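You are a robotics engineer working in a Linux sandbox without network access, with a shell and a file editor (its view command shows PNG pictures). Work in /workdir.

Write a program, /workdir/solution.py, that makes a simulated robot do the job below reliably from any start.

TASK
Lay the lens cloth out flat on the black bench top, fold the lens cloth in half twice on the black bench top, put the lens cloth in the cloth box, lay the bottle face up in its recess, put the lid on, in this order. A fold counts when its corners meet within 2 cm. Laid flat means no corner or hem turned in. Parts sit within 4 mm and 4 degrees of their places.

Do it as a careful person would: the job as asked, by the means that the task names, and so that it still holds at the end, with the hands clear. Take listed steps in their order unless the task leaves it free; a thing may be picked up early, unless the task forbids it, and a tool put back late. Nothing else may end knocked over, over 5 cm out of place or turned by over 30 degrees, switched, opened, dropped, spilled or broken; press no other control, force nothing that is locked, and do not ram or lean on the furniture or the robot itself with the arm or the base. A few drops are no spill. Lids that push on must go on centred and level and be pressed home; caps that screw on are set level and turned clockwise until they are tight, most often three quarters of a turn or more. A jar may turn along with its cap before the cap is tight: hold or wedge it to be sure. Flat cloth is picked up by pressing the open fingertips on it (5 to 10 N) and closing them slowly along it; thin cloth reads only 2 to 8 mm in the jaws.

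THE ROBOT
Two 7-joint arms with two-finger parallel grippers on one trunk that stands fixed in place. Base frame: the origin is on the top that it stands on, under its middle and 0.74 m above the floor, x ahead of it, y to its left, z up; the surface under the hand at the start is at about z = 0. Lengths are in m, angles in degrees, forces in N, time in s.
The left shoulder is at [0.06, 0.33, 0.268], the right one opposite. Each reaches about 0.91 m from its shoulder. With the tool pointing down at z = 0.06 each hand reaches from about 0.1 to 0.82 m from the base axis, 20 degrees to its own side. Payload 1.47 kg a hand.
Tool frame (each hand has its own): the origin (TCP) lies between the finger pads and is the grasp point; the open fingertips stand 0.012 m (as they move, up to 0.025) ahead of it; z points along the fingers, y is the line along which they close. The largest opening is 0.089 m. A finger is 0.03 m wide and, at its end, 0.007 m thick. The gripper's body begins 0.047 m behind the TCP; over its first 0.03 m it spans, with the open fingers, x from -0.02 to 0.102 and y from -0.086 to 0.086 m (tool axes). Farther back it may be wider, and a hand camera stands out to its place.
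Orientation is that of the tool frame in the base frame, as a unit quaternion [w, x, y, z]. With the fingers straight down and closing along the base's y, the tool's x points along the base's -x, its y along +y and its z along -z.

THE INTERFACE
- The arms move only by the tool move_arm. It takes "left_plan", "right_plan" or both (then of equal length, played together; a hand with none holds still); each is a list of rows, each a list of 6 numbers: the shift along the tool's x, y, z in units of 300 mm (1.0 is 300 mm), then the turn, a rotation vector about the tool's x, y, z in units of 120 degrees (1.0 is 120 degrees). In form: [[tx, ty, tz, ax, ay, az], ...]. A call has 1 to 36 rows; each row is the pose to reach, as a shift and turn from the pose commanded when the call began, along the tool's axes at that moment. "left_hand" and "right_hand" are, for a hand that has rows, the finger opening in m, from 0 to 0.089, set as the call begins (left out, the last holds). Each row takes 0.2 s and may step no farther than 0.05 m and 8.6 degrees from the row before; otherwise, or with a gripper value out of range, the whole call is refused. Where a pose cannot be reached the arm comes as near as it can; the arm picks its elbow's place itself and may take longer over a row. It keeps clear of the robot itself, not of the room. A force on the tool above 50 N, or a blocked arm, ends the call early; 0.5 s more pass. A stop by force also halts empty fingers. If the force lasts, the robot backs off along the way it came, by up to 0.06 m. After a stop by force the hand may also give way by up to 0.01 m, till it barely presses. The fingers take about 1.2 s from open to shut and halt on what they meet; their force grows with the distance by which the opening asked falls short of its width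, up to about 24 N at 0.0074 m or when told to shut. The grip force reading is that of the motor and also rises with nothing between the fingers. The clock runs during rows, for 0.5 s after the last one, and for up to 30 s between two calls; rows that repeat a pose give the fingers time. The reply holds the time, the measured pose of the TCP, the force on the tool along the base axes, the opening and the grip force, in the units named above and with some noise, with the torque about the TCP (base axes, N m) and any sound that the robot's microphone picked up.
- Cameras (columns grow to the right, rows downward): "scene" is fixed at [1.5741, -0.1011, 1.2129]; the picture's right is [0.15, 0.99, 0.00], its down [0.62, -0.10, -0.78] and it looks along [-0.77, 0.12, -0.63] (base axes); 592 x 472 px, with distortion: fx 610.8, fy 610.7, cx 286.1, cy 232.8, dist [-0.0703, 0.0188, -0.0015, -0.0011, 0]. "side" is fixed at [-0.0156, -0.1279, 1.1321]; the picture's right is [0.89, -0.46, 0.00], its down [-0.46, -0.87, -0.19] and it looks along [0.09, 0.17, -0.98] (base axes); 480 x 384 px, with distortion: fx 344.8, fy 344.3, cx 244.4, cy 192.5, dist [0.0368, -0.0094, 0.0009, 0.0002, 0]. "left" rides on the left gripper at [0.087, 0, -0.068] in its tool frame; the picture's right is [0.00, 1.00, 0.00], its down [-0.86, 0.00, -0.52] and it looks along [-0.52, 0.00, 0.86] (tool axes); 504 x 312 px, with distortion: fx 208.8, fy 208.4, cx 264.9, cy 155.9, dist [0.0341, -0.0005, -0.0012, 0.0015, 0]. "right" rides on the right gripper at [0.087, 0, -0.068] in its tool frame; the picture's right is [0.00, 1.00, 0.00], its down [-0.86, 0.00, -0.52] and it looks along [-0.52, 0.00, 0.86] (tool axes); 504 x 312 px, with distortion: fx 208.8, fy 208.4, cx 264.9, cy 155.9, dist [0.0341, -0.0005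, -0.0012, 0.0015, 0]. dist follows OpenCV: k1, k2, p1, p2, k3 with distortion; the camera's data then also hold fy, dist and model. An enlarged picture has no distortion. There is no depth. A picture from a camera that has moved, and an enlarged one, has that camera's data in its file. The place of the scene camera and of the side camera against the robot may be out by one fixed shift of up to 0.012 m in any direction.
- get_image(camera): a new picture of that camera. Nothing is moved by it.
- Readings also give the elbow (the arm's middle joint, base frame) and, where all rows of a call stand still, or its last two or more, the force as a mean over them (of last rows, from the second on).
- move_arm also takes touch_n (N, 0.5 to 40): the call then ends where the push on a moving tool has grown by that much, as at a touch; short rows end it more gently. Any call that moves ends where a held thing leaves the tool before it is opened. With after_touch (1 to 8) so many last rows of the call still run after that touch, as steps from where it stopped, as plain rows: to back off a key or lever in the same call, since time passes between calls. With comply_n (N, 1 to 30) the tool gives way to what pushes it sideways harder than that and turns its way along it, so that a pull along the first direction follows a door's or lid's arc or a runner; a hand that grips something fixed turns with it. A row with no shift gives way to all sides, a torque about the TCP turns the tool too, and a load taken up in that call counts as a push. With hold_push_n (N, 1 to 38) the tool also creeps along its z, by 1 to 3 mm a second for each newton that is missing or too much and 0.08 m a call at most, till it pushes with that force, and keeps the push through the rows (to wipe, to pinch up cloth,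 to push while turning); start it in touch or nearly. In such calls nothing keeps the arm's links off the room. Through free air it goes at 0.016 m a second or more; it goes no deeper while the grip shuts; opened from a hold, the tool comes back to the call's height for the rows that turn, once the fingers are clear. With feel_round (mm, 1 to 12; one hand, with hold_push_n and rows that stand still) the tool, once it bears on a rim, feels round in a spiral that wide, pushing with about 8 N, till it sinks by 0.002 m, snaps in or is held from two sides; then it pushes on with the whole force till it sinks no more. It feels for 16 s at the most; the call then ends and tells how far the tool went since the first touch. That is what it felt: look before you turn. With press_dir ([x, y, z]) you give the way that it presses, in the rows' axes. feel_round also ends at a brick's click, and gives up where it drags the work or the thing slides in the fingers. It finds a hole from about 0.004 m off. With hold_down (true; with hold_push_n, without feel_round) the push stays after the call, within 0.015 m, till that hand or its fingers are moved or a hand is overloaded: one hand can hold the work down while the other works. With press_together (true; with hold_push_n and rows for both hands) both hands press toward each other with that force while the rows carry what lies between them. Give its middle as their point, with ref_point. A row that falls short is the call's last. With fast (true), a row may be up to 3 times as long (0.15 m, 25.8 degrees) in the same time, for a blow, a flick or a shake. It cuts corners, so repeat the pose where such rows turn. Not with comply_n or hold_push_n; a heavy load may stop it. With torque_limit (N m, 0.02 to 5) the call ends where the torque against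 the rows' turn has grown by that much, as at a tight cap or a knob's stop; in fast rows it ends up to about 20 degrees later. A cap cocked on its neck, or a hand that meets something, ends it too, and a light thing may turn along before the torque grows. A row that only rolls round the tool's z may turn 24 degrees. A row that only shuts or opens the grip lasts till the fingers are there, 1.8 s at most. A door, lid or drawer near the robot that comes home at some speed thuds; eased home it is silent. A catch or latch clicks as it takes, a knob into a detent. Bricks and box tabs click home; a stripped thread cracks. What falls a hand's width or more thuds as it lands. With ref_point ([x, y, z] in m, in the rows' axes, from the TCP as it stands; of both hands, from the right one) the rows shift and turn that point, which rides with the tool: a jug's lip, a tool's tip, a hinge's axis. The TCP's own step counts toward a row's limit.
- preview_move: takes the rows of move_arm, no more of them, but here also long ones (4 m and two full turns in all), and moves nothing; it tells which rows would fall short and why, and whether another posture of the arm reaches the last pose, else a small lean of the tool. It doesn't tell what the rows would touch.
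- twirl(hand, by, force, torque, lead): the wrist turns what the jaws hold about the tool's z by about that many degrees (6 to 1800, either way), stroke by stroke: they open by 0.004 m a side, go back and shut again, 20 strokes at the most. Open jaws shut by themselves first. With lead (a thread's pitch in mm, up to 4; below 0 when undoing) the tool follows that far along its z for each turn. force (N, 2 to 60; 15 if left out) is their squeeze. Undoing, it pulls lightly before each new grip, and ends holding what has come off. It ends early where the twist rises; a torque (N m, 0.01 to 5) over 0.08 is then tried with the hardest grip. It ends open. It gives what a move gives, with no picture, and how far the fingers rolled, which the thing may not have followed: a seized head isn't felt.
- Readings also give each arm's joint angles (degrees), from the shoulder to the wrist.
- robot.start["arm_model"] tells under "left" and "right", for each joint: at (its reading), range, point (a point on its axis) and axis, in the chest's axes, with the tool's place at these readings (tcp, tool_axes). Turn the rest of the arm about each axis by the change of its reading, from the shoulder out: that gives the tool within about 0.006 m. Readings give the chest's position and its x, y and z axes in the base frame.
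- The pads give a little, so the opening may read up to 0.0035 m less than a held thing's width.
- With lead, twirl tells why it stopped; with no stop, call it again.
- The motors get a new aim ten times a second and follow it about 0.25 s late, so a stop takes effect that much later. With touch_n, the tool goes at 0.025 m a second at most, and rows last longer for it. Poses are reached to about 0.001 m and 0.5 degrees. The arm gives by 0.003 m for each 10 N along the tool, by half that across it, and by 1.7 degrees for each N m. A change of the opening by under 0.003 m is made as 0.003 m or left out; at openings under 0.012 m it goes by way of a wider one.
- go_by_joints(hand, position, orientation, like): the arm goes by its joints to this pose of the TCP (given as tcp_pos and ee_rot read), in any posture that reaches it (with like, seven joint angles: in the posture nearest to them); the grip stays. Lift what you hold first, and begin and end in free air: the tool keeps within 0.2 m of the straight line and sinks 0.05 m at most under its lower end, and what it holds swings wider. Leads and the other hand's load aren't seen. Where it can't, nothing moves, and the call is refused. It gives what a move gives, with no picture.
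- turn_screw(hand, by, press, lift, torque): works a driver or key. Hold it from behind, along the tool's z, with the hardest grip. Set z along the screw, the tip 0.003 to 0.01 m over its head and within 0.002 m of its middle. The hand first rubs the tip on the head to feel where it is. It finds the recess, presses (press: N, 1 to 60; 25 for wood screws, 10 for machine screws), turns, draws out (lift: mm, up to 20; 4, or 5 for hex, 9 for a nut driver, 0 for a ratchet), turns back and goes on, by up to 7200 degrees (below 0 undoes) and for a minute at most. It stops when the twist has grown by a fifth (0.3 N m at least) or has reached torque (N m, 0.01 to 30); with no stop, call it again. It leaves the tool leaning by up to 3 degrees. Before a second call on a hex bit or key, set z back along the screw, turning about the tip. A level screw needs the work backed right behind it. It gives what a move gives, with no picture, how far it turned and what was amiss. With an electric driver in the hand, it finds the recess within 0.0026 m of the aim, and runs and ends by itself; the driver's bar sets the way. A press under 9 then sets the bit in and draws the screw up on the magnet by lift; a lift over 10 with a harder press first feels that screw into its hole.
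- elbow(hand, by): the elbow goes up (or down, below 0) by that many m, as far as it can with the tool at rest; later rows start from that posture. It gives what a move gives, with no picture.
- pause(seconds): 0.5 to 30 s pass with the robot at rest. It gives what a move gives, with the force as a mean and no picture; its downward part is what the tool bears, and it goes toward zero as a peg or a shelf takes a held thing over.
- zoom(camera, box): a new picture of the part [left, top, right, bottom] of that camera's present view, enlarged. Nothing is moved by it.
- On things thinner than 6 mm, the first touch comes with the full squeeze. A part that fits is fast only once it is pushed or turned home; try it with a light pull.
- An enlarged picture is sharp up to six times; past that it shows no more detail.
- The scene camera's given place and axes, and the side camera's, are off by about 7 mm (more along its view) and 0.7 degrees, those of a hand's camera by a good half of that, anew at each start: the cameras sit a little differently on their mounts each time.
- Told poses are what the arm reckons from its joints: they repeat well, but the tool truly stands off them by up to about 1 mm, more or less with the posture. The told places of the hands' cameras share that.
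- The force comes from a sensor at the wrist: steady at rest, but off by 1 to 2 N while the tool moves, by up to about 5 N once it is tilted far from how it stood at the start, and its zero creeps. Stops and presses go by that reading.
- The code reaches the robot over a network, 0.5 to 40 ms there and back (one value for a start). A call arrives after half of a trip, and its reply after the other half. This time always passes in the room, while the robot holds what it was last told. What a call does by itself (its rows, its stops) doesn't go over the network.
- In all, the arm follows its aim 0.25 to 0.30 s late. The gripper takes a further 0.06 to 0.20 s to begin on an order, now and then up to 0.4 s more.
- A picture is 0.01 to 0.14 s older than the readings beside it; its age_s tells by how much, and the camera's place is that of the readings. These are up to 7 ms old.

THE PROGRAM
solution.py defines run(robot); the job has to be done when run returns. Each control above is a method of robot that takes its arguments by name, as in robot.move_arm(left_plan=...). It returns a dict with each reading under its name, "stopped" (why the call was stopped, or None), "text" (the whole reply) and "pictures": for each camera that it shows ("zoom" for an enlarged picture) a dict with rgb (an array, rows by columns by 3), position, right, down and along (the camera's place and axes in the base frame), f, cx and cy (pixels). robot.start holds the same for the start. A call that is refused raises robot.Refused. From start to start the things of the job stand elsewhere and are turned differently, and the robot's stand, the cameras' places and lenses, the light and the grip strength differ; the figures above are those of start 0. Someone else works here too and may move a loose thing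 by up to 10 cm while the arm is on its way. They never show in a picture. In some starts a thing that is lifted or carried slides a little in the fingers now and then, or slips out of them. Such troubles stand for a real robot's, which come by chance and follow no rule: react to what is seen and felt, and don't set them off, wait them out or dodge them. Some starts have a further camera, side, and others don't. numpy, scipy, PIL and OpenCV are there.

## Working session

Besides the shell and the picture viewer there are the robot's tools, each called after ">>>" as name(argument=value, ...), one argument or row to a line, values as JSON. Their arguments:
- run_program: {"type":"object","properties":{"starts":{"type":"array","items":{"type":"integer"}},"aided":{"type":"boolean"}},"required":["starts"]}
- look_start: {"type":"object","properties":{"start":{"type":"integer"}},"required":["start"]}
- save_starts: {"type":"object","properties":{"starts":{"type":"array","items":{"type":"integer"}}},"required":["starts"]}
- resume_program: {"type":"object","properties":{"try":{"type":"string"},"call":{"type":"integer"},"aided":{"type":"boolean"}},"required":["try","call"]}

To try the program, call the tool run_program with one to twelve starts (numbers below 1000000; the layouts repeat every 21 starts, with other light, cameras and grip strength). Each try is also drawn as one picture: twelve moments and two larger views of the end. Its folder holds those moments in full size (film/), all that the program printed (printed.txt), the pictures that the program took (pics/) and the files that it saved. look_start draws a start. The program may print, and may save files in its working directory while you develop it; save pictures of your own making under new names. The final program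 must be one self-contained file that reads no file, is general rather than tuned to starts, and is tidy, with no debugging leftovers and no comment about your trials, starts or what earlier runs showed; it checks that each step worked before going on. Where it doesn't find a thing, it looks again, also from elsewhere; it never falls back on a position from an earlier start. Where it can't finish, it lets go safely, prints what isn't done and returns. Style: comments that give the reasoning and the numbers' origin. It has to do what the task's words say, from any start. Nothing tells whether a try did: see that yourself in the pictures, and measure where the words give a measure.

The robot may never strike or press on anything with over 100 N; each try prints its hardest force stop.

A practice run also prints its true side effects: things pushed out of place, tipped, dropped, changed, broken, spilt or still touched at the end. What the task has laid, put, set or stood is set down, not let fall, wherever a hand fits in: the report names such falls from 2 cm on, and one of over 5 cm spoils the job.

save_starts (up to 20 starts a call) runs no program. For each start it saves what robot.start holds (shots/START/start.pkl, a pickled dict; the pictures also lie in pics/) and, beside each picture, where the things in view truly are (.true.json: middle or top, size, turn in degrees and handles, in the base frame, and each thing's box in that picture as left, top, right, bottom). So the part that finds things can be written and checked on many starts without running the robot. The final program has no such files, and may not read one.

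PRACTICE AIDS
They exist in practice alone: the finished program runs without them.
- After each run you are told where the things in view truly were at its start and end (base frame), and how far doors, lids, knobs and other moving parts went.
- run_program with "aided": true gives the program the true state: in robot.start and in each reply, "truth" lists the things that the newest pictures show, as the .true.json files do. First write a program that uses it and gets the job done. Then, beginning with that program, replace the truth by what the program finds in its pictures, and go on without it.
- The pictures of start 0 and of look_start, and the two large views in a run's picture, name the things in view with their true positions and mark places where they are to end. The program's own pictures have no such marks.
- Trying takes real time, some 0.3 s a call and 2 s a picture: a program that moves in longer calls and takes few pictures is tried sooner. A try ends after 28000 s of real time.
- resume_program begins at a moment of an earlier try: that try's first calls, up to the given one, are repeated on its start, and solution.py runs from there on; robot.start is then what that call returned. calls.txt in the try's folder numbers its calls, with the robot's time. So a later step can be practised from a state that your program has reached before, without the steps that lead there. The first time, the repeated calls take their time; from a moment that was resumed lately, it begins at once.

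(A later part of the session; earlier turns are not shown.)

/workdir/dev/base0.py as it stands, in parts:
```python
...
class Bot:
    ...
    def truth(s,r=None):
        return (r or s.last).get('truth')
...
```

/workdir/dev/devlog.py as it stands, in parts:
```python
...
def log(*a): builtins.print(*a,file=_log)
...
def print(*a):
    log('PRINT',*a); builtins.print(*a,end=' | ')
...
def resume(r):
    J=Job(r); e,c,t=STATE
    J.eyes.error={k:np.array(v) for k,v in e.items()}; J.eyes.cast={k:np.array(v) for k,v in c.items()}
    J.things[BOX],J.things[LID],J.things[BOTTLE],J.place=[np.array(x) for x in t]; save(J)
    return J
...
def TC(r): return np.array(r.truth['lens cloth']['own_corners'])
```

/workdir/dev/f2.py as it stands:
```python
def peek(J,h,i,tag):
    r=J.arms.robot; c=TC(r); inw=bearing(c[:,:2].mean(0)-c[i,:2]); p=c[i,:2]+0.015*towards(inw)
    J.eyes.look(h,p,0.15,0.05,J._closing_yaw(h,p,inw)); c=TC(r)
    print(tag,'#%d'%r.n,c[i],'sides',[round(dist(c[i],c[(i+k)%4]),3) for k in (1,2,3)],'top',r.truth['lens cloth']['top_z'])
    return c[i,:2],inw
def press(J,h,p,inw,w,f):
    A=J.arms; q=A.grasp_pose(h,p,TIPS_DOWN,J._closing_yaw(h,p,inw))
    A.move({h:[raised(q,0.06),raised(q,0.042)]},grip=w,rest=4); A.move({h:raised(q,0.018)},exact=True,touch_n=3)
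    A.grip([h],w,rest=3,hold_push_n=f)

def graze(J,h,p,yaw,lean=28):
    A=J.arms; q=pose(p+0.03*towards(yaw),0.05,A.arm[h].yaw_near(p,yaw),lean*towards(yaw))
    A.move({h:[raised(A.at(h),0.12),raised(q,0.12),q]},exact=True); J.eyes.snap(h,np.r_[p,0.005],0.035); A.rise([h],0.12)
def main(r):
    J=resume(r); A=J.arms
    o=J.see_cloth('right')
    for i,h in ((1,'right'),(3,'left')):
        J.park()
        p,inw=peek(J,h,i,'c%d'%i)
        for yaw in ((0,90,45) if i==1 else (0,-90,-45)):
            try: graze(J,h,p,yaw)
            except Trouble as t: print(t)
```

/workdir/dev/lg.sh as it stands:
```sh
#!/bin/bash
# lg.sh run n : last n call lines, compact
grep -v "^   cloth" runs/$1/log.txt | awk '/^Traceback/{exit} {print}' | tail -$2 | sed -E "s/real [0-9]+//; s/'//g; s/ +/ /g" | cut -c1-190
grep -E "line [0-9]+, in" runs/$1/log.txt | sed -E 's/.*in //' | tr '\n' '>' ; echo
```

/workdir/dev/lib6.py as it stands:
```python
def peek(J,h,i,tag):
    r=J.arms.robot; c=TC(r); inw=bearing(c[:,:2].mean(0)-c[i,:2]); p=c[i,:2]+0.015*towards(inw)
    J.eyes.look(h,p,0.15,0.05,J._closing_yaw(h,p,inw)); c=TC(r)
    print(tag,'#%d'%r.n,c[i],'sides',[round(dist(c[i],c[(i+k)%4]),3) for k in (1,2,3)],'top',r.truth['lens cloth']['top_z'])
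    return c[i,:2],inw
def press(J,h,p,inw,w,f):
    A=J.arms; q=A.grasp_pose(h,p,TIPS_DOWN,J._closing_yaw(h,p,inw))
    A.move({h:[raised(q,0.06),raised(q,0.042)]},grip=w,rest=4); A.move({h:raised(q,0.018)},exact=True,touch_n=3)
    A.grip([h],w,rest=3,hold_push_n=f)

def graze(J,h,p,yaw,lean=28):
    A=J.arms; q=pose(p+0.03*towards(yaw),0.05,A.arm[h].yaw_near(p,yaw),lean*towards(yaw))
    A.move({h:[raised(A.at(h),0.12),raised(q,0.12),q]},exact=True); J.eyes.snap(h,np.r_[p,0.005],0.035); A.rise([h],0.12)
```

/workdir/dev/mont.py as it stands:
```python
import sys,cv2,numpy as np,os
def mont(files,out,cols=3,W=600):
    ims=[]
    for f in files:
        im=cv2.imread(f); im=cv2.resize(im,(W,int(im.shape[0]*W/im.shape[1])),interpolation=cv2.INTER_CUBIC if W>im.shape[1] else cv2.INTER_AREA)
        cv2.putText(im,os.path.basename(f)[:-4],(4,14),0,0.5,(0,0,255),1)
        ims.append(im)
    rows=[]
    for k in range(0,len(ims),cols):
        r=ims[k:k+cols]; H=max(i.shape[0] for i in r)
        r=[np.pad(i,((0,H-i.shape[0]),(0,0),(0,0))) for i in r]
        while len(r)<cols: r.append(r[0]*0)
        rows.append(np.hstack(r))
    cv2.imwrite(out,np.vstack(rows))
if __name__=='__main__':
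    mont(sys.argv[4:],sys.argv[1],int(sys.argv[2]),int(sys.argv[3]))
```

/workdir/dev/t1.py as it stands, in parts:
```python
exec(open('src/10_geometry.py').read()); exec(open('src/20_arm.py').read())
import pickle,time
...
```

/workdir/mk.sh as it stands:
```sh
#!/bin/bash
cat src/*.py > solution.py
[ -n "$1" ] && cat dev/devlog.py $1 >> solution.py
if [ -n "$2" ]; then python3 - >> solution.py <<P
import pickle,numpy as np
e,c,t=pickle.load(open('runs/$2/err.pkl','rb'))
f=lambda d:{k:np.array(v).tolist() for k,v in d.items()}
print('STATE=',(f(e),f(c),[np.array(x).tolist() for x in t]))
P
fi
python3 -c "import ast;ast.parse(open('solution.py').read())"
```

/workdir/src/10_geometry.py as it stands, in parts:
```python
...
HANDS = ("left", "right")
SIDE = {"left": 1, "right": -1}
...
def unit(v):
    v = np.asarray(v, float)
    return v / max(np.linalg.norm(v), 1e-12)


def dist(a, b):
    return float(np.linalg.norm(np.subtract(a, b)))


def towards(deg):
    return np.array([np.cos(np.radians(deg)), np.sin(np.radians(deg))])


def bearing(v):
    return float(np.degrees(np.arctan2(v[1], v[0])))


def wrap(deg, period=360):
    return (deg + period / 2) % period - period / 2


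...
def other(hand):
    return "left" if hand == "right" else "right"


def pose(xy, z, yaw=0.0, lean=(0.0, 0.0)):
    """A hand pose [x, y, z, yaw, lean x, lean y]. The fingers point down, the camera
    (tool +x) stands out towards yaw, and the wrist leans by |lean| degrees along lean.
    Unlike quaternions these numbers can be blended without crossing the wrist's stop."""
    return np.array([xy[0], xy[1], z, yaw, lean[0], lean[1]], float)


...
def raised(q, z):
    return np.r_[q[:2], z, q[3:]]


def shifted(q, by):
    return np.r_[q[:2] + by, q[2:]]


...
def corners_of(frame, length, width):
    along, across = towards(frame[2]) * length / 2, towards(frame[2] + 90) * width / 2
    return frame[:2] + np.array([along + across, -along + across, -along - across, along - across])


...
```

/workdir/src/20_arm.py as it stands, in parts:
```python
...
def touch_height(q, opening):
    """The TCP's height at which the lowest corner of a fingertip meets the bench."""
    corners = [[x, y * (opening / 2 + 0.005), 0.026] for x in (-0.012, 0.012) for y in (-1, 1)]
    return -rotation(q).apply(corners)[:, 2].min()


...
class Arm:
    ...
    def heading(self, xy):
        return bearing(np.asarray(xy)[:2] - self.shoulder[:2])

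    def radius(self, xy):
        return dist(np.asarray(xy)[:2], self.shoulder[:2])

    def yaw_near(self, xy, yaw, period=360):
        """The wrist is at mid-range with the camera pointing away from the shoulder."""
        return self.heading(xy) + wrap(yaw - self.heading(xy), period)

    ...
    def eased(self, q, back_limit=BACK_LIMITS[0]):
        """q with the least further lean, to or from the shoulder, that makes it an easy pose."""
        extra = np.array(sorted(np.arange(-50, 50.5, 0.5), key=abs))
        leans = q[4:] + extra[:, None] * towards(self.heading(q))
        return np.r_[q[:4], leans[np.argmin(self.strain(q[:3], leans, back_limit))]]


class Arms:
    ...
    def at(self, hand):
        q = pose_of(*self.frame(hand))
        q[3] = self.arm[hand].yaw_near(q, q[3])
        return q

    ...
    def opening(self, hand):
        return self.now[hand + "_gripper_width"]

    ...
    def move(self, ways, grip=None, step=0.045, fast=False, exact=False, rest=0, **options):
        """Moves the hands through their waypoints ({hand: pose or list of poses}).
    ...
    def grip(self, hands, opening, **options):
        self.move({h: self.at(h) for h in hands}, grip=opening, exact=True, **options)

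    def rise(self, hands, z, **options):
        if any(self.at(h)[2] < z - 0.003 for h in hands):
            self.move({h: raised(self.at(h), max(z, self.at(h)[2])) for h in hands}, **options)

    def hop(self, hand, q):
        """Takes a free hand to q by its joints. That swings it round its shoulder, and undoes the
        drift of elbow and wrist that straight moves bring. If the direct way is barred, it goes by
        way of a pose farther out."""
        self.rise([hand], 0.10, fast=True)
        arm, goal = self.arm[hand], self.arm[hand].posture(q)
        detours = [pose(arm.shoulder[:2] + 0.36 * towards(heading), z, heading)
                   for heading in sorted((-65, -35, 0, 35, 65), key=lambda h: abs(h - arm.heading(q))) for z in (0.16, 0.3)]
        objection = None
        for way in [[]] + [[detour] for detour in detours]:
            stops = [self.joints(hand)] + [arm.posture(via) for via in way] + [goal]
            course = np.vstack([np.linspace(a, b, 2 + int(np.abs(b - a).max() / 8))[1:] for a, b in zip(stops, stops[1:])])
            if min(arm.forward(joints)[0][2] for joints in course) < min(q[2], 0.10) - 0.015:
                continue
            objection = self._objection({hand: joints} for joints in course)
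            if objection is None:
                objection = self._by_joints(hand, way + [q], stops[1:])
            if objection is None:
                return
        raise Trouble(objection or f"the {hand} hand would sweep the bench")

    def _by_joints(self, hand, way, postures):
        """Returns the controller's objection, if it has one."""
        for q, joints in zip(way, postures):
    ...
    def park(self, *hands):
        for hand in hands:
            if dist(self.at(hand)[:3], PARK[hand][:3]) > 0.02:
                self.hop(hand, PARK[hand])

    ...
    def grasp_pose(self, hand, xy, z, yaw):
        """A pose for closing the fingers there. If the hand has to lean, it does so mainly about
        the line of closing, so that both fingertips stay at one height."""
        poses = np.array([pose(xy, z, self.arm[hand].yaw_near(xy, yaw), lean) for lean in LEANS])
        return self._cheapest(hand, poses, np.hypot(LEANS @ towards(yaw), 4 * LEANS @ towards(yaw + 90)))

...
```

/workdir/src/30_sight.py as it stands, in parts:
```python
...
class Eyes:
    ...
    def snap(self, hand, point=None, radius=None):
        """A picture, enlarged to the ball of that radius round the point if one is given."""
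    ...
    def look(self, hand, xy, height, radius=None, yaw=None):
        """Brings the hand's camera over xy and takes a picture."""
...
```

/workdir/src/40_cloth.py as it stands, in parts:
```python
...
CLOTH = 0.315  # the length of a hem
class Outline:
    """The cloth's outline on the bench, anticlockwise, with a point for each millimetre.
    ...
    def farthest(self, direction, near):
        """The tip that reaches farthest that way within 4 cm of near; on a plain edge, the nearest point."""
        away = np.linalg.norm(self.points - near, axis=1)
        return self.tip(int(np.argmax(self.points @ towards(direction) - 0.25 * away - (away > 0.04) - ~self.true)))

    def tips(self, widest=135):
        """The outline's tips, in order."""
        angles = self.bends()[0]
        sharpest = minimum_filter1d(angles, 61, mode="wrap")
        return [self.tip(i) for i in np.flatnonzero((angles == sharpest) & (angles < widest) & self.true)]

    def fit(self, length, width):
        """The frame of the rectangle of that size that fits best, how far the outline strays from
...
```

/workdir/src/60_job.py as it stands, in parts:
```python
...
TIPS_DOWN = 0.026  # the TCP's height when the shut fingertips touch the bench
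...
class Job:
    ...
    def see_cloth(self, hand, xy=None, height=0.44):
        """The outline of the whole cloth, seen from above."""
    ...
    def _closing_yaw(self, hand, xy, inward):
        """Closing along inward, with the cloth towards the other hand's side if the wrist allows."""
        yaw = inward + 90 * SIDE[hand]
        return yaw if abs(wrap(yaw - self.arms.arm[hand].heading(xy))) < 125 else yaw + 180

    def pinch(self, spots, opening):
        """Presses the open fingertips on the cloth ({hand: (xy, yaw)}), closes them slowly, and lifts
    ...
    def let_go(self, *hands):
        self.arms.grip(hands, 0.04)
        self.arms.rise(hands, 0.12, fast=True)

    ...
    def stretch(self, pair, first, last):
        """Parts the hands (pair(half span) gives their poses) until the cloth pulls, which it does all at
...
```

```bash
cd /workdir; dev/lg.sh 031_start18 12; ls runs/031_start18/; tail -8 runs/031_start18/calls.txt; python3 - <<E
import re
L=open('runs/029_start18/log.txt').read().split('\n')
for l in L[655:700]: print(re.sub(' +',' ',l)[:170])
E
```

```text
[#10 552s ] go_by_joints {}
 right [ 0.421 -0.329 0.161 0. 0.229 -0.115] F [-0.1, 0.7, -0.8] w 0.0888 0.1 j [0, -15, 0, 145, 0, 50, 0]
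[#11 554s ] go_by_joints {}
 right [ 0.42 -0.33 0.3 0. 0.229 -0.115] F [0.1, 0.8, -0.8] w 0.0888 0.1 j [0, -23, 0, 127, 0, 75, 0]
[#12 557s ] go_by_joints {}
 right [ 0.355 -0.535 0.16 -35.022 -0.144 -0.075] F [0.1, 0.7, -0.4] w 0.0888 0.1 j [-33, -16, -1, 145, 0, 50, 0]
[#13 559s ] go_by_joints {}
 right [ 0.355 -0.536 0.3 -35.022 -0. -0. ] F [0.2, 0.6, -0.8] w 0.0888 0.0 j [-33, -23, -1, 127, 0, 75, 0]
[#14 561s ] go_by_joints {}
 right [ 0.213 -0.655 0.16 -64.837 -0.035 0.158] F [0.1, 0.7, -0.8] w 0.0888 0.1 j [-62, -16, -2, 145, 0, 50, 0]
[#15 563s ] go_by_joints {}
 right [ 0.212 -0.657 0.299 -64.837 -0.035 0.158] F [0.2, 0.6, -0.9] w 0.0888 0.0 j [-65, -23, 0, 127, 0, 75, 0]
run>main>peek>look>hop>
calls.txt
err.pkl
film
film.png
log.txt
pics
printed.txt
s004_right.pkl
s004_right.png
solution.py
319 548.6 s go_by_joints
320 549.9 s go_by_joints
321 552.2 s go_by_joints
322 554.3 s go_by_joints
323 556.6 s go_by_joints
324 558.7 s go_by_joints
325 560.9 s go_by_joints
326 563.1 s go_by_joints
 left [ 0.23 -0.095 0.027 -119.075 -0.366 0.848] F [0.4, -0.2, 0.8] w 0.0088 0.1 j [73, 17, -5, 132, 3, 29, -53]
[#296 516s real 1718] move_arm {'left_plan': 1, 'left_hand': 0.0}
 left [ 0.23 -0.095 0.026 -119.075 -0.465 0.79 ] F [1.0, -0.7, 1.6] w 0.002 11.2 j [73, 18, -5, 132, 3, 28, -53]
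[#297 517s real 1722] move_arm {'left_plan': 1}
 left [ 0.227 -0.093 0.045 -119.075 -0.058 0.099] F [0.9, -1.7, -0.4] w 0.0024 11.3 j [73, 15, -5, 132, 2, 32, -52]
[#298 520s real 1738] move_arm {'left_plan': 14, 'right_plan': 14}
 left [ 0.393 -0.009 0.344 -134.928 2.813 -0.198] F [0.3, -0.1, -0.6] w 0.002 11.8 j [56, 1, -12, 96, 2, 85, -90]
 right [ 0.392 -0.238 0.344 -45.028 2.256 0.057] F [0.1, 0.7, -0.7] w 0.0028 23.8 j [-3, -24, 14, 120, 6, 86, 53]
[#299 522s real 1741] move_arm {'left_plan': 3, 'right_plan': 3}
 left [ 0.393 -0.009 0.346 -135.439 2.213 0.04 ] F [0.2, 0.0, -0.3] w 0.002 10.8 j [56, 0, -12, 96, 1, 84, -91]
 right [ 0.393 -0.238 0.345 -44.922 2.256 0.059] F [0.2, 0.6, -0.8] w 0.0028 23.9 j [-3, -24, 14, 120, 6, 86, 53]
[#300 523s real 1745] move_arm {'left_plan': 3, 'right_plan': 3}
 left [ 0.392 -0.003 0.345 -134.928 2.214 0.05 ] F [0.3, -0.1, -0.2] w 0.002 11.5 j [56, 0, -12, 97, 1, 84, -90]
 right [ 0.392 -0.244 0.345 -44.305 2.853 0.323] F [0.4, 0.5, -1.0] w 0.0028 23.8 j [-4, -24, 14, 120, 6, 86, 52]
[#301 524s real 1748] move_arm {'left_plan': 3, 'right_plan': 3}
 left [ 0.393 0.002 0.345 -134.822 2.812 -0.195] F [0.6, -0.1, -0.5] w 0.002 11.2 j [56, 0, -12, 97, 1, 84, -91]
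 right [ 0.393 -0.248 0.345 -44.922 2.505 -0.54 ] F [0.3, 0.8, -0.8] w 0.0028 23.8 j [-4, -25, 13, 120, 6, 86, 52]
[#302 525s real 1752] move_arm {'left_plan': 3, 'right_plan': 3}
 left [ 0.392 0.006 0.345 -135.078 2.169 0.153] F [0.3, -2.9, -0.1] w 0.002 11.5 j [56, -1, -12, 99, 1, 83, -91]
 right [ 0.392 -0.252 0.345 -44.816 2.17 -0.151] F [0.2, 3.3, -0.8] w 0.0028 23.6 j [-4, -25, 13, 121, 6, 86, 51]
PRINT hem 0.25
[#303 527s real 1756] move_arm {'left_plan': 5, 'right_plan': 5}
 left [ 0.519 0.003 0.335 -134.972 0.106 0.044] F [0.5, -0.1, -0.4] w 0.002 11.3 j [51, 18, -21, 76, 6, 86, -103]
 right [ 0.518 -0.249 0.334 -44.922 -0.018 0.256] F [0.0, 1.0, -0.8] w 0.0028 23.6 j [-5, -2, 15, 102, 0, 80, 54]
[#304 530s real 1766] move_arm {'left_plan': 14, 'right_plan': 14}
 left [ 0.213 0. 0.032 -134.822 3.896 -0.117] F [0.1, -1.1, 1.0] w 0.0024 11.3 j [67, 4, -3, 149, 8, 28, -77]
 right [ 0.212 -0.248 0.033 -45.142 10.364 3.4 ] F [0.2, 1.1, -0.7] w 0.0028 23.5 j [10, -28, 23, 178, 20, 41, 58]
[#305 532s real 1770] move_arm {'left_plan': 1, 'right_plan': 1, 'left_hand': 0.03, 'right_hand': 0.03}
 left [ 0.212 0.001 0.031 -134.822 4.045 -0.178] F [0.3, 0.1, -0.2] w 0.0304 0.0 j [67, 4, -3, 149, 8, 27, -77]
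 right [ 0.213 -0.249 0.033 -45.142 10.469 3.355] F [0.1, 0.4, -0.7] w 0.0296 0.0 j [9, -28, 23, 178, 20, 41, 57]
[#306 533s real 1773] move_arm {'left_plan': 4, 'right_plan': 4}
 left [ 0.188 0.026 0.03 -134.928 3.897 -0.12 ] F [0.0, 0.0, -0.1] w 0.0304 0.0 j [68, 0, -2, 156, 8, 25, -76]
 right [ 0.187 -0.274 0.035 -45.07 17.616 6.403] F [0.1, 0.1, -0.8] w 0.0296 0.1 j [6, -29, 22, 177, 15, 49, 56]
[#307 535s real 1778] move_arm {'left_plan': 1, 'right_plan': 1, 'fast': True}
 left [ 0.188 0.025 0.121 -134.822 4.045 -0.178] F [0.6, 0.0, -0.1] w 0.0304 0.0 j [71, -15, -6, 152, 2, 45, -71]
 right [ 0.188 -0.274 0.12 -45.047 30.953 12.451] F [0.1, 0.1, -0.9] w 0.0296 0.1 j [2, -28, 21, 161, 8, 79, 59]
[#308 537s real 1781] go_by_joints {}
 left [ 0.42 0.45 0.26 0.229 -0. 0.229] F [0.7, 0.1, -0.2] w 0.0304 0.1 j [-16, -18, -2, 130, 0, 68, -17]
[#309 539s real 1784] go_by_joints {}
 right [ 0.39 -0.123 0.363 0.229 -5.845 0.103] F [-0.1, 0.6, -0.8] w 0.0296 0.2 j [27, -21, 5, 116, -1, 79, 32]
[#310 540s real 1786] move_arm {'right_plan': 1, 'right_hand': 0.089}
 right [ 0.39 -0.123 0.363 0.115 -5.845 -0.006] F [-0.1, 0.4, -0.8] w 0.0888 0.0 j [27, -21, 5, 117, -1, 79, 32]
[#311 540s real 1786] zoom {'camera': 'right', 'box': [149, 6, 380, 237]}
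 cloth [[0.484, -0.298, 0.001], [0.177, -0.273, 0.02], [0.185, 0.022, 0.001], [0.482, 0.005, 0.009]] 0.98 top 0.02
STATE 311 0.98
```

```bash
cd /workdir; python3 - <<'E'
s=open('src/20_arm.py').read()
s=s.replace('''        objection = None
        for way in [[]] + [[detour] for detour in detours]:''','''        objection, refusals = None, 0
        for way in [[]] + [[detour] for detour in detours]:''')
s=s.replace('''                objection = self._by_joints(hand, way + [q], stops[1:])
            if objection is None:
                return
''','''                objection = self._by_joints(hand, way + [q], stops[1:])
                if objection is None:
                    return
                refusals += 1
                if refusals == 2:
                    break
''')
open('src/20_arm.py','w').write(s)
E
cat dev/lib6.py > dev/f2.py; cat >> dev/f2.py <<'E'
def main(r):
    J=resume(r); A=J.arms; E=J.eyes
    o=J.see_cloth('right'); J.park(); c=TC(r)
    for i,h,yaws in ((3,'left',(0,-90,-135)),(1,'left',(0,))):
        p=c[i,:2]+0.012*unit(c[:,:2].mean(0)-c[i,:2])
        try: E.look(h,p,0.15,0.04,0)
        except Trouble as t: print(t)
        for yaw in yaws:
            try: graze(J,h,p,yaw)
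            except Trouble as t: print(t)
E
./mk.sh dev/f2.py 029_start18
```

```text
(no output)
```

>>> resume_program(
  try="029_start18",
  call=311,
  aided=true,
)

```text
start 18: the program ran to its end; ended at 566 s after 20 calls; force stops 0; side effects: none; picture: runs/032_start18/film.png
truly, at the start (base frame, m): lens cloth middle [0.24, -0.124, 0.023], its own corners [[0.287, -0.181, 0.001], [0.214, -0.128, 0.003], [0.146, -0.018, 0.001], [0.293, -0.092, 0.005]], 21% lying open; black bench top top [0.165, -0.17, 0.0], turned 90.0 degrees; cloth box top [0.343, 0.18, 0.004], turned 90.0 degrees; cleaner bottle middle [0.119, -0.55, 0.014], turned -118.0 degrees; box lid middle [0.33, -0.578, 0.019], turned 156.0 degrees; cloth box middle [0.305, 0.18, 0.025], turned 90.0 degrees
truly, at the end (base frame, m): lens cloth middle [0.332, -0.138, 0.002], its own corners [[0.484, -0.298, 0.001], [0.177, -0.273, 0.02], [0.185, 0.022, 0.001], [0.482, 0.005, 0.009]], 98% lying open; black bench top top [0.165, -0.17, 0.0], turned 90.0 degrees; cloth box top [0.343, 0.18, 0.004], turned 90.0 degrees; cleaner bottle middle [0.119, -0.55, 0.014], turned -118.0 degrees; box lid middle [0.33, -0.578, 0.019], turned 156.0 degrees
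the left hand fell short of its goal |
```

```bash
cd /workdir; python3 dev/mont.py /tmp/m.png 3 500 $(ls runs/032_start18/s0*.png | tail -n +2)
```

```text
(no output)
```

View /tmp/m.png

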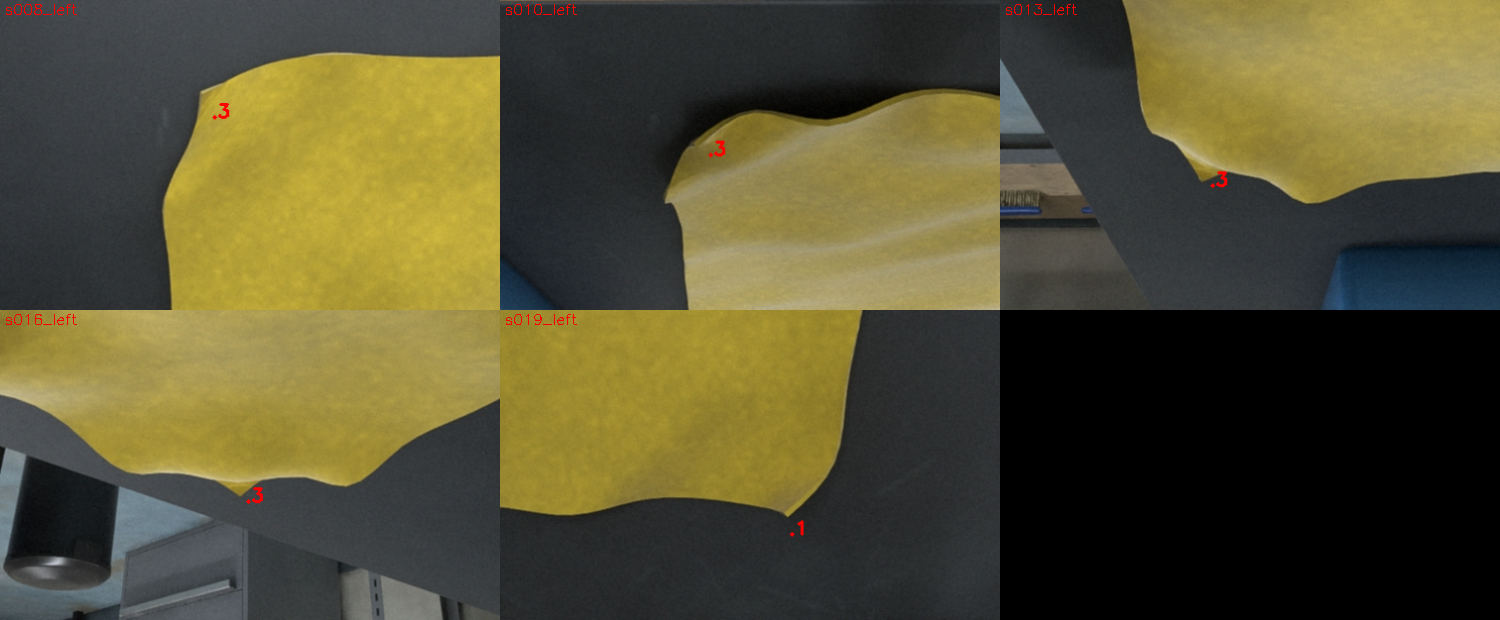

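```bash
cd /workdir; cat > dev/lib7.py <<'E'
def press(J,h,q,f,w=0.0,**k):
    A=J.arms; z=touch_height(q,w)
    A.move({h:[raised(q,0.06),raised(q,z+0.008)]},grip=w,rest=2); A.move({h:raised(q,z-0.006)},exact=True,touch_n=2)
    A.grip([h],w,rest=2,hold_push_n=f,**k)
def rep(r,tag):
    c=TC(r); print(tag,'#%d'%r.n,'z',(c[:,2]*1000).round().astype(int),'sides',[int(1000*dist(c[i,:2],c[(i+1)%4,:2])) for i in range(4)],'diag',[int(1000*dist(c[i,:2],c[i+2,:2])) for i in range(2)],'top',r.truth['lens cloth']['top_z'],r.truth['lens cloth']['lies_open'])
def iron(J,corner,out,f=3,first=0.06,last=0.012):
    A=J.arms; h='left' if towards(out)[1]>0 else 'right'; g=other(h); u=towards(out)
    yaw=J._closing_yaw(h,corner,out+180)
    qs=[A.arm[h].eased(pose(corner+t*u,TIPS_DOWN,A.arm[h].yaw_near(corner,yaw))) for t in (-first,last)]
    q=np.r_[qs[0][:4],qs[1][4:]]; A.park(g); A.hop(h,A.arm[h].eased(raised(q,0.12))); A.grip([h],0.0)
    for d in (0.24,0.30,0.36):
        try: a=A.grasp_pose(g,corner-d*u,TIPS_DOWN,A.arm[g].heading(corner-d*u)); A.hop(g,A.arm[g].eased(raised(a,0.12))); break
        except Trouble as t: print(t)
    press(J,g,a,10,0.03,hold_down=True)
    press(J,h,q,f)
    A.move({h:shifted(A.at(h),(first+last)*u)},step=0.012,exact=True,hold_push_n=f)
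    A.rise(HANDS,0.12)
E
cat dev/lib7.py > dev/f2.py; cat >> dev/f2.py <<'E'
def main(r):
    J=resume(r); A=J.arms; E=J.eyes
    for i in (3,1):
        J.park(); o=J.see_cloth('right'); rep(r,'state'); c=TC(r); f,stray,gaps=o.fit(CLOTH,CLOTH); print(gaps)
        K=corners_of(f,CLOTH,CLOTH); k=K[np.argmin(np.linalg.norm(K-c[i,:2],axis=1))]
        iron(J,k,bearing(k-f[:2]))
    J.park(); o=J.see_cloth('right'); rep(r,'state'); print(o.fit(CLOTH,CLOTH))
E
./mk.sh dev/f2.py 029_start18
```

```text
(no output)
```

>>> resume_program(
  try="029_start18",
  call=311,
  aided=true,
)

```text
start 18: the program ran to its end; ended at 587 s after 31 calls; force stops 0; side effects: lens cloth is still touched; picture: runs/033_start18/film.png
truly, at the start (base frame, m): lens cloth middle [0.24, -0.124, 0.023], its own corners [[0.287, -0.181, 0.001], [0.214, -0.128, 0.003], [0.146, -0.018, 0.001], [0.293, -0.092, 0.005]], 21% lying open; black bench top top [0.165, -0.17, 0.0], turned 90.0 degrees; cloth box top [0.343, 0.18, 0.004], turned 90.0 degrees; cleaner bottle middle [0.119, -0.55, 0.014], turned -118.0 degrees; box lid middle [0.33, -0.578, 0.019], turned 156.0 degrees; cloth box middle [0.305, 0.18, 0.025], turned 90.0 degrees
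truly, at the end (base frame, m): lens cloth middle [0.338, -0.134, 0.003], its own corners [[0.485, -0.278, 0.001], [0.183, -0.267, 0.02], [0.216, 0.026, 0.001], [0.498, 0.013, 0.007]], 90% lying open; black bench top top [0.165, -0.17, 0.0], turned 90.0 degrees; cloth box top [0.343, 0.18, 0.004], turned 90.0 degrees; cleaner bottle middle [0.119, -0.55, 0.014], turned -118.0 degrees; box lid middle [0.33, -0.578, 0.019], turned 156.0 degrees; cloth box middle [0.305, 0.18, 0.025], turned 90.0 degrees
state #5 z [ 1 20  1  9] sides [308, 295, 297, 303] diag [437, 412] top 0.02 0.98 | [0.004 0.003 0.015 0.007] | the arms would meet | state #22 z [ 1 19  1  7] sides [304, 296, 282, 291] diag [405, 423] top 0.019 0.9 | [0.008 0.021 0.002 0.029] | the arms would meet | EXC Trouble('the right arm has no room that way')
```

```bash
cd /workdir; python3 dev/mont.py /tmp/m.png 3 500 runs/033_start18/s0*.png; dev/lg.sh 033_start18 100 | grep -A2 "hold_push\|touch_n" | grep -v "^--" | cut -c1-150
```

```text
[#11 557s ] move_arm {right_plan: 1, touch_n: 2}
 right [ 0.276 -0.192 0.026 32.52 0.142 -0.078] F [0.0, 0.6, 0.3] w 0.0296 0.0 j [31, -12, 0, 171, 1, 21, 0]
 !! ["stopped in row 1 (right hand): the force on the tool changed by as much as was asked; the commanded pose now lies on the rows line, as far along
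[#12 558s ] move_arm {right_plan: 3, hold_push_n: 10, hold_down: True, right_hand: 0.03}
 right [ 0.277 -0.192 0.026 32.52 0.064 -0.22 ] F [-2.0, -0.7, 11.0] w 0.03 1.0 j [31, -12, 0, 171, 1, 20, 0]
[#13 560s ] move_arm {left_plan: 5, left_hand: 0.0}
[#14 561s ] move_arm {left_plan: 1, touch_n: 2}
 left [ 0.453 -0.029 0.026 -47.285 0.046 0.105] F [0.4, -0.2, 0.6] w 0.0 18.1 j [42, 28, 0, 114, 0, 37, -4]
 !! ["stopped in row 1 (left hand): the force on the tool changed by as much as was asked; the commanded pose now lies on the rows line, as far along 
[#15 562s ] move_arm {left_plan: 3, hold_push_n: 3, left_hand: 0.0}
 left [ 0.453 -0.029 0.026 -47.285 0.046 0.105] F [-0.8, 0.8, 4.9] w 0.0 17.9 j [42, 28, 0, 114, 0, 36, -4]
[#16 564s ] move_arm {left_plan: 6, hold_push_n: 3}
 left [ 0.504 0.017 0.026 -47.541 0.185 0.42 ] F [-2.1, -1.8, 3.7] w 0.0 17.9 j [35, 30, 0, 111, 0, 38, -13]
[#17 566s ] move_arm {left_plan: 3, right_plan: 3}
[#27 581s ] move_arm {left_plan: 1, touch_n: 2}
 left [ 0.393 -0.085 0.026 -51.079 -0. -0. ] F [0.6, -0.4, 0.5] w 0.03 0.0 j [50, 28, 1, 114, 0, 37, 0]
 !! ["stopped in row 1 (left hand): the force on the tool changed by as much as was asked; the commanded pose now lies on the rows line, as far along 
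[#28 583s ] move_arm {left_plan: 3, hold_push_n: 10, hold_down: True, left_hand: 0.03}
 left [ 0.393 -0.086 0.026 -51.079 -0.157 0.202] F [-1.4, 2.5, 12.1] w 0.0304 0.9 j [50, 29, 1, 113, 0, 37, 0]
[#29 584s ] move_arm {right_plan: 5, right_hand: 0.0}
[#30 586s ] move_arm {right_plan: 1, touch_n: 2}
 right [ 0.215 -0.245 0.026 -47.925 24.123 8.753] F [0.3, 0.6, 1.5] w 0.0 17.5 j [16, -8, 9, 165, 5, 49, 69]
 !! ["stopped in row 1 (right hand): the force on the tool changed by as much as was asked; the commanded pose now lies on the rows line, as far along
[#31 587s ] move_arm {right_plan: 3, hold_push_n: 3, right_hand: 0.0}
 right [ 0.215 -0.246 0.026 -47.925 24.02 8.801] F [0.1, 0.9, 5.6] w 0.0 18.0 j [16, -8, 9, 165, 5, 48, 69]
run>main>iron>move>
```

View /tmp/m.png

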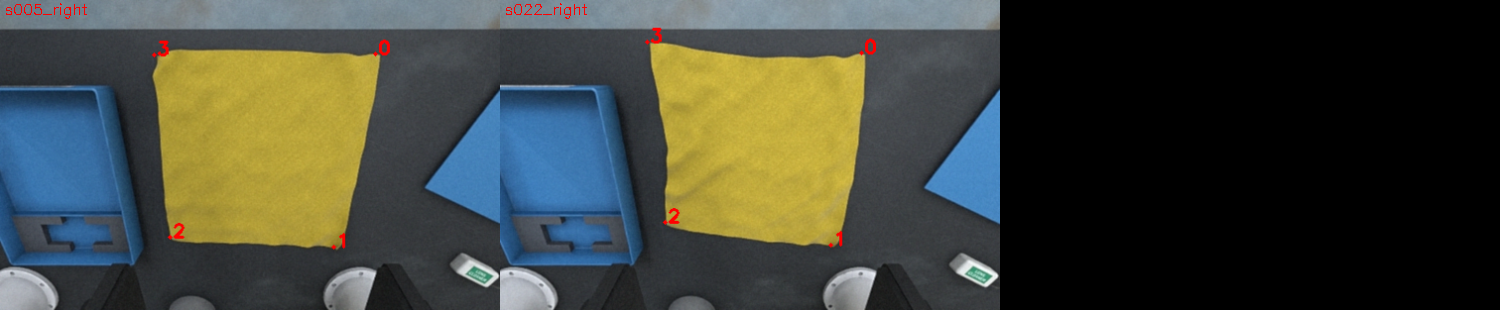

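```bash
cd /workdir; cat dev/lib7.py > dev/f2.py; cat >> dev/f2.py <<'E'
def main(r):
    J=resume(r); A=J.arms; E=J.eyes
    J.park(); o=J.see_cloth('right'); rep(r,'state'); c=TC(r); J.park()
    for i,h in ((3,'left'),(1,'right')):
        J.park()
        u=unit(c[i,:2]-c[:,:2].mean(0)); out=bearing(u)
        def go(d):
            p=c[i,:2]-d*u
            q=A.arm[h].eased(pose(p,TIPS_DOWN,A.arm[h].yaw_near(p,J._closing_yaw(h,p,out+180))))
            return q
        def show(tag):
            A.rise([h],0.12); A.grip([h],0.06); E.snap(h,np.r_[c[i,:2],0],0.06); rep(r,tag)
        A.hop(h,A.arm[h].eased(raised(go(0.01),0.12)))
        press(J,h,go(0.008),10); r.pause(seconds=3); show('press tip')
        press(J,h,go(0.022),10); r.pause(seconds=3); show('press 22')
        if i==3:
            press(J,h,go(0.022),6); A.grip([h],0.05,hold_push_n=6); show('splay')
E
./mk.sh dev/f2.py 029_start18
```

```text
(no output)
```

>>> resume_program(
  try="029_start18",
  call=311,
  aided=true,
)

```text
start 18: the program ran to its end; ended at 604 s after 44 calls; force stops 0; side effects: none; picture: runs/034_start18/film.png
truly, at the start (base frame, m): lens cloth middle [0.24, -0.124, 0.023], its own corners [[0.287, -0.181, 0.001], [0.214, -0.128, 0.003], [0.146, -0.018, 0.001], [0.293, -0.092, 0.005]], 21% lying open; black bench top top [0.165, -0.17, 0.0], turned 90.0 degrees; cloth box top [0.343, 0.18, 0.004], turned 90.0 degrees; cleaner bottle middle [0.119, -0.55, 0.014], turned -118.0 degrees; box lid middle [0.33, -0.578, 0.019], turned 156.0 degrees; cloth box middle [0.305, 0.18, 0.025], turned 90.0 degrees
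truly, at the end (base frame, m): lens cloth middle [0.323, -0.144, 0.002], its own corners [[0.472, -0.307, 0.001], [0.165, -0.275, 0.02], [0.182, 0.02, 0.001], [0.485, 0.001, 0.006]], 98% lying open; black bench top top [0.165, -0.17, 0.0], turned 90.0 degrees; cloth box top [0.343, 0.18, 0.004], turned 90.0 degrees; cleaner bottle middle [0.119, -0.55, 0.014], turned -118.0 degrees; box lid middle [0.33, -0.578, 0.019], turned 156.0 degrees; yellow test lead middle [0.373, 0.586, 0.003]; yellow lead plug middle [0.253, 0.564, 0.006], turned 90.0 degrees; yellow lead plug middle [0.253, 0.608, 0.006], turned 90.0 degrees; white test lead middle [0.373, 0.696, 0.003]; white lead plug middle [0.253, 0.674, 0.006], turned 90.0 degrees; cloth box middle [0.305, 0.18, 0.025], turned 90.0 degrees; white lead plug middle [0.253, 0.718, 0.006], turned 90.0 degrees
state #5 z [ 1 20  1  9] sides [308, 295, 297, 303] diag [437, 412] top 0.02 0.98 | press tip #14 z [ 1 20  1  9] sides [308, 295, 298, 305] diag [437, 414] top 0.02 0.98 | press 22 #21 z [ 1 20  1  9] sides [308, 295, 298, 305] diag [437, 414] top 0.02 0.98 | splay #28 z [ 1 20  1  6] sides [308, 295, 303, 310] diag [437, 421] top 0.02 0.98 | press tip #37 z [ 1 14  1  6] sides [305, 292, 303, 310] diag [437, 418] top 0.014 0.98 | press 22 #44 z [ 1 20  1  6] sides [308, 295, 303, 308] diag [437, 422] top 0.02 0.98 |
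```

```bash
cd /workdir; python3 dev/mont.py /tmp/m.png 3 400 runs/034_start18/s0*.png
```

```text
(no output)
```

View /tmp/m.png

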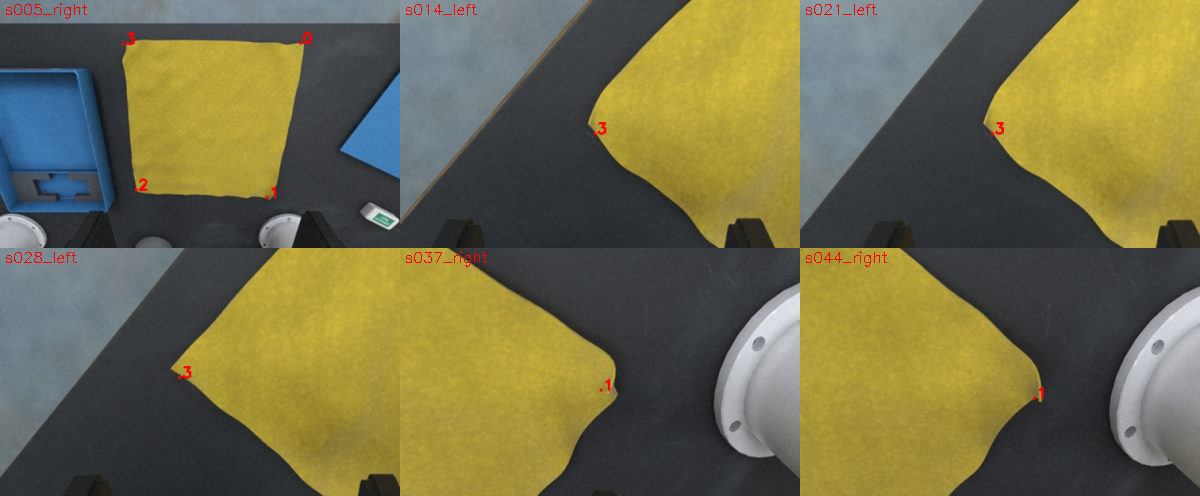

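```bash
cd /workdir; python3 - <<'E'
import glob,re,numpy as np
for f in sorted(glob.glob('runs/0[012]*/log.txt')):
    last=None;n=0
    for l in open(f):
        m=re.match(r'\[#(\d+)',l)
        if m: n=int(m[1])
        m=re.match(r'\s+cloth (\[\[.*\]\]) ([\d.]+) top ([\d.]+)',l)
        if m and float(m[2])>0.88:
            c=np.array(eval(m[1]))
            if last is not None and np.abs(c-last).max()<0.03: continue
            last=c
            d=lambda i,j:int(1000*np.linalg.norm(c[i,:2]-c[j,:2]))
            print(f[5:-8],n,m[2],'z',(c[:,2]*1000).round().astype(int),[d(i,(i+1)%4) for i in range(4)],d(0,2),d(1,3),m[3])
E
```

```text
024_start1 233 0.96 z [ 3  1 14  2] [295, 274, 306, 304] 433 399 0.014
024_start2 157 1.0 z [1 5 5 1] [305, 304, 304, 311] 445 420 0.012
024_start2 212 0.98 z [ 1 10  5 19] [304, 302, 282, 282] 447 377 0.03
024_start2 303 0.89 z [ 1  1  1 15] [275, 272, 249, 294] 410 359 0.028
024_start2 340 0.96 z [ 1  1  1 13] [280, 265, 245, 304] 393 380 0.018
024_start20 319 0.94 z [ 8 20  1  5] [306, 245, 300, 300] 395 419 0.02
024_start3 171 0.97 z [10 12  5  3] [297, 294, 297, 301] 442 398 0.014
024_start3 215 0.94 z [31 17  1  9] [265, 285, 293, 285] 406 391 0.031
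024_start3 239 0.99 z [11  9  1 10] [299, 297, 299, 306] 442 406 0.011
024_start5 219 0.99 z [ 2 11  1  2] [300, 302, 301, 301] 440 410 0.011
024_start5 259 0.99 z [ 1 12  1  9] [304, 307, 301, 305] 443 417 0.012
025_start2 4 0.99 z [ 1 10  5  1] [304, 302, 300, 306] 447 409 0.012
026_start2 4 0.99 z [ 1 10  5  1] [304, 302, 300, 306] 447 409 0.012
027_start2 4 0.99 z [ 1 10  5  1] [304, 302, 300, 306] 447 409 0.012
028_start2 4 0.99 z [ 1 10  5  1] [304, 302, 300, 306] 447 409 0.012
029_start13 206 0.97 z [15  1 11  3] [276, 290, 271, 257] 427 341 0.015
029_start18 311 0.98 z [ 1 20  1  9] [308, 295, 297, 303] 437 412 0.02
```

```bash
cd /workdir; cat > dev/lib8.py <<'E'
def take_across(J,hand,tip,final,bite=0.03,opening=0.04):
    A=J.arms; arm=A.arm[hand]
    turn=min((0,180),key=lambda t:max(abs(wrap(tip.inward+t-arm.heading(tip.xy))),abs(wrap(final+t-arm.heading(J.place)))))
    tip=Outline(J.eyes.look(hand,tip.xy,0.21,0.09,tip.inward+turn)).farthest(tip.inward+180,tip.xy)
    ok=J.pinch({hand:(tip.xy+bite*towards(tip.inward),tip.inward+turn)},opening)
    print('took',hand,ok,A.opening(hand),A.now[hand+'_grip_force'])
    return final+turn
def spread2(J,corners,way,**k):
    arms=J.arms; yaws={}; J.park()
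    for hand in sorted(HANDS, key=lambda h: arms.arm[h].radius(corners[h].xy)):
        yaws[hand]=arms.arm[hand].yaw_near(J.place,take_across(J,hand,corners[hand],-SIDE[hand]*(90+45*way),**k))
    x,y=J.place
    def pair(half, ahead=0.05, z=0.345):
        lean = np.clip((0.06 - ahead) * 700 * z, 0, 42)
        return {h: pose((x + ahead, y + half * SIDE[h]), z, yaws[h], (lean, 0)) for h in HANDS}
    askew = bearing(arms.at("left")[:2] - arms.at("right")[:2]) - 90
    halfway = {h: (raised(arms.at(h), 0.09) + pair(0.11, 0.04, 0.2)[h]) / 2 for h in HANDS}
    middle = (halfway["left"][:2] + halfway["right"][:2]) / 2
    arms.move({h: [raised(arms.at(h), 0.09), np.r_[middle + 0.12 * towards(askew / 2 + 90 * SIDE[h]), halfway[h][2:]], pair(0.11, 0.04, 0.2)[h], pair(0.11)[h]] for h in HANDS})
    half = J.stretch(pair, 0.11, 0.155); print("hem", round(2 * half, 3))
    course = [(-0.175, 0.33), (-0.15, 0.30), (0.10, 0.05), (0.125, 0.032)]
    arms.move({h: pair(half, way * course[0][0], course[0][1])[h] for h in HANDS}, rest=2)
    arms.move({h: [pair(half, way * ahead, z)[h] for ahead, z in course[1:]] for h in HANDS}, step=0.035)
    print('laid #%d'%arms.robot.n)
E
cat dev/lib7.py dev/lib8.py > dev/f2.py; cat >> dev/f2.py <<'E'
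def main(r):
    J=resume(r); A=J.arms; E=J.eyes
    for k in range(2):
        J.park(); o=J.see_cloth('right'); rep(r,'state')
        T=o.tips(130); 
        T=sorted(T,key=lambda t:t.xy[0])[:2] if k==0 else sorted(T,key=lambda t:t.xy[0])[-2:]
        T=sorted(T,key=lambda t:t.xy[1])
        spread2(J,dict(right=T[0],left=T[1]),-1 if k==0 else 1)
        J.let_go(*HANDS)
    J.park(); o=J.see_cloth('right'); rep(r,'state')
E
./mk.sh dev/f2.py 029_start18
```

```text
(no output)
```

>>> resume_program(
  try="029_start18",
  call=311,
  aided=true,
)

```text
start 18: the program ran to its end; ended at 680 s after 79 calls; force stops 0; side effects: none; picture: runs/035_start18/film.png
truly, at the start (base frame, m): lens cloth middle [0.24, -0.124, 0.023], its own corners [[0.287, -0.181, 0.001], [0.214, -0.128, 0.003], [0.146, -0.018, 0.001], [0.293, -0.092, 0.005]], 21% lying open; black bench top top [0.165, -0.17, 0.0], turned 90.0 degrees; cloth box top [0.343, 0.18, 0.004], turned 90.0 degrees; cleaner bottle middle [0.119, -0.55, 0.014], turned -118.0 degrees; box lid middle [0.33, -0.578, 0.019], turned 156.0 degrees; cloth box middle [0.305, 0.18, 0.025], turned 90.0 degrees
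truly, at the end (base frame, m): lens cloth middle [0.36, -0.112, 0.005], its own corners [[0.473, 0.011, 0.001], [0.486, -0.23, 0.01], [0.191, -0.253, 0.008], [0.251, 0.041, 0.008]], 79% lying open; black bench top top [0.165, -0.17, 0.0], turned 90.0 degrees; cloth box top [0.343, 0.18, 0.004], turned 90.0 degrees; cleaner bottle middle [0.119, -0.55, 0.014], turned -118.0 degrees; box lid middle [0.33, -0.578, 0.019], turned 156.0 degrees; yellow test lead middle [0.373, 0.586, 0.003]; yellow lead plug middle [0.253, 0.564, 0.006], turned 90.0 degrees; yellow lead plug middle [0.253, 0.608, 0.006], turned 90.0 degrees; white test lead middle [0.373, 0.696, 0.003]; white lead plug middle [0.253, 0.674, 0.006], turned 90.0 degrees; cloth box middle [0.305, 0.18, 0.025], turned 90.0 degrees; white lead plug middle [0.253, 0.718, 0.006], turned 90.0 degrees
state #5 z [ 1 20  1  9] sides [308, 295, 297, 303] diag [437, 412] top 0.02 0.98 | took right True 0.002 23.9 | took left True 0.0024 10.1 | hem 0.26 | laid #37 | state #44 z [1 9 9 8] sides [269, 302, 303, 272] diag [405, 404] top 0.031 0.87 | took right True 0.002 24.0 | took left True 0.0028 24.2 | hem 0.23 | laid #72 | state #79 z [ 1 10  8  8] sides [241, 295, 300, 224] diag [386, 358] top 0.027 0.79 |
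```

```bash
cd /workdir; python3 dev/mont.py /tmp/m.png 4 400 runs/035_start18/s0*.png
```

```text
(no output)
```

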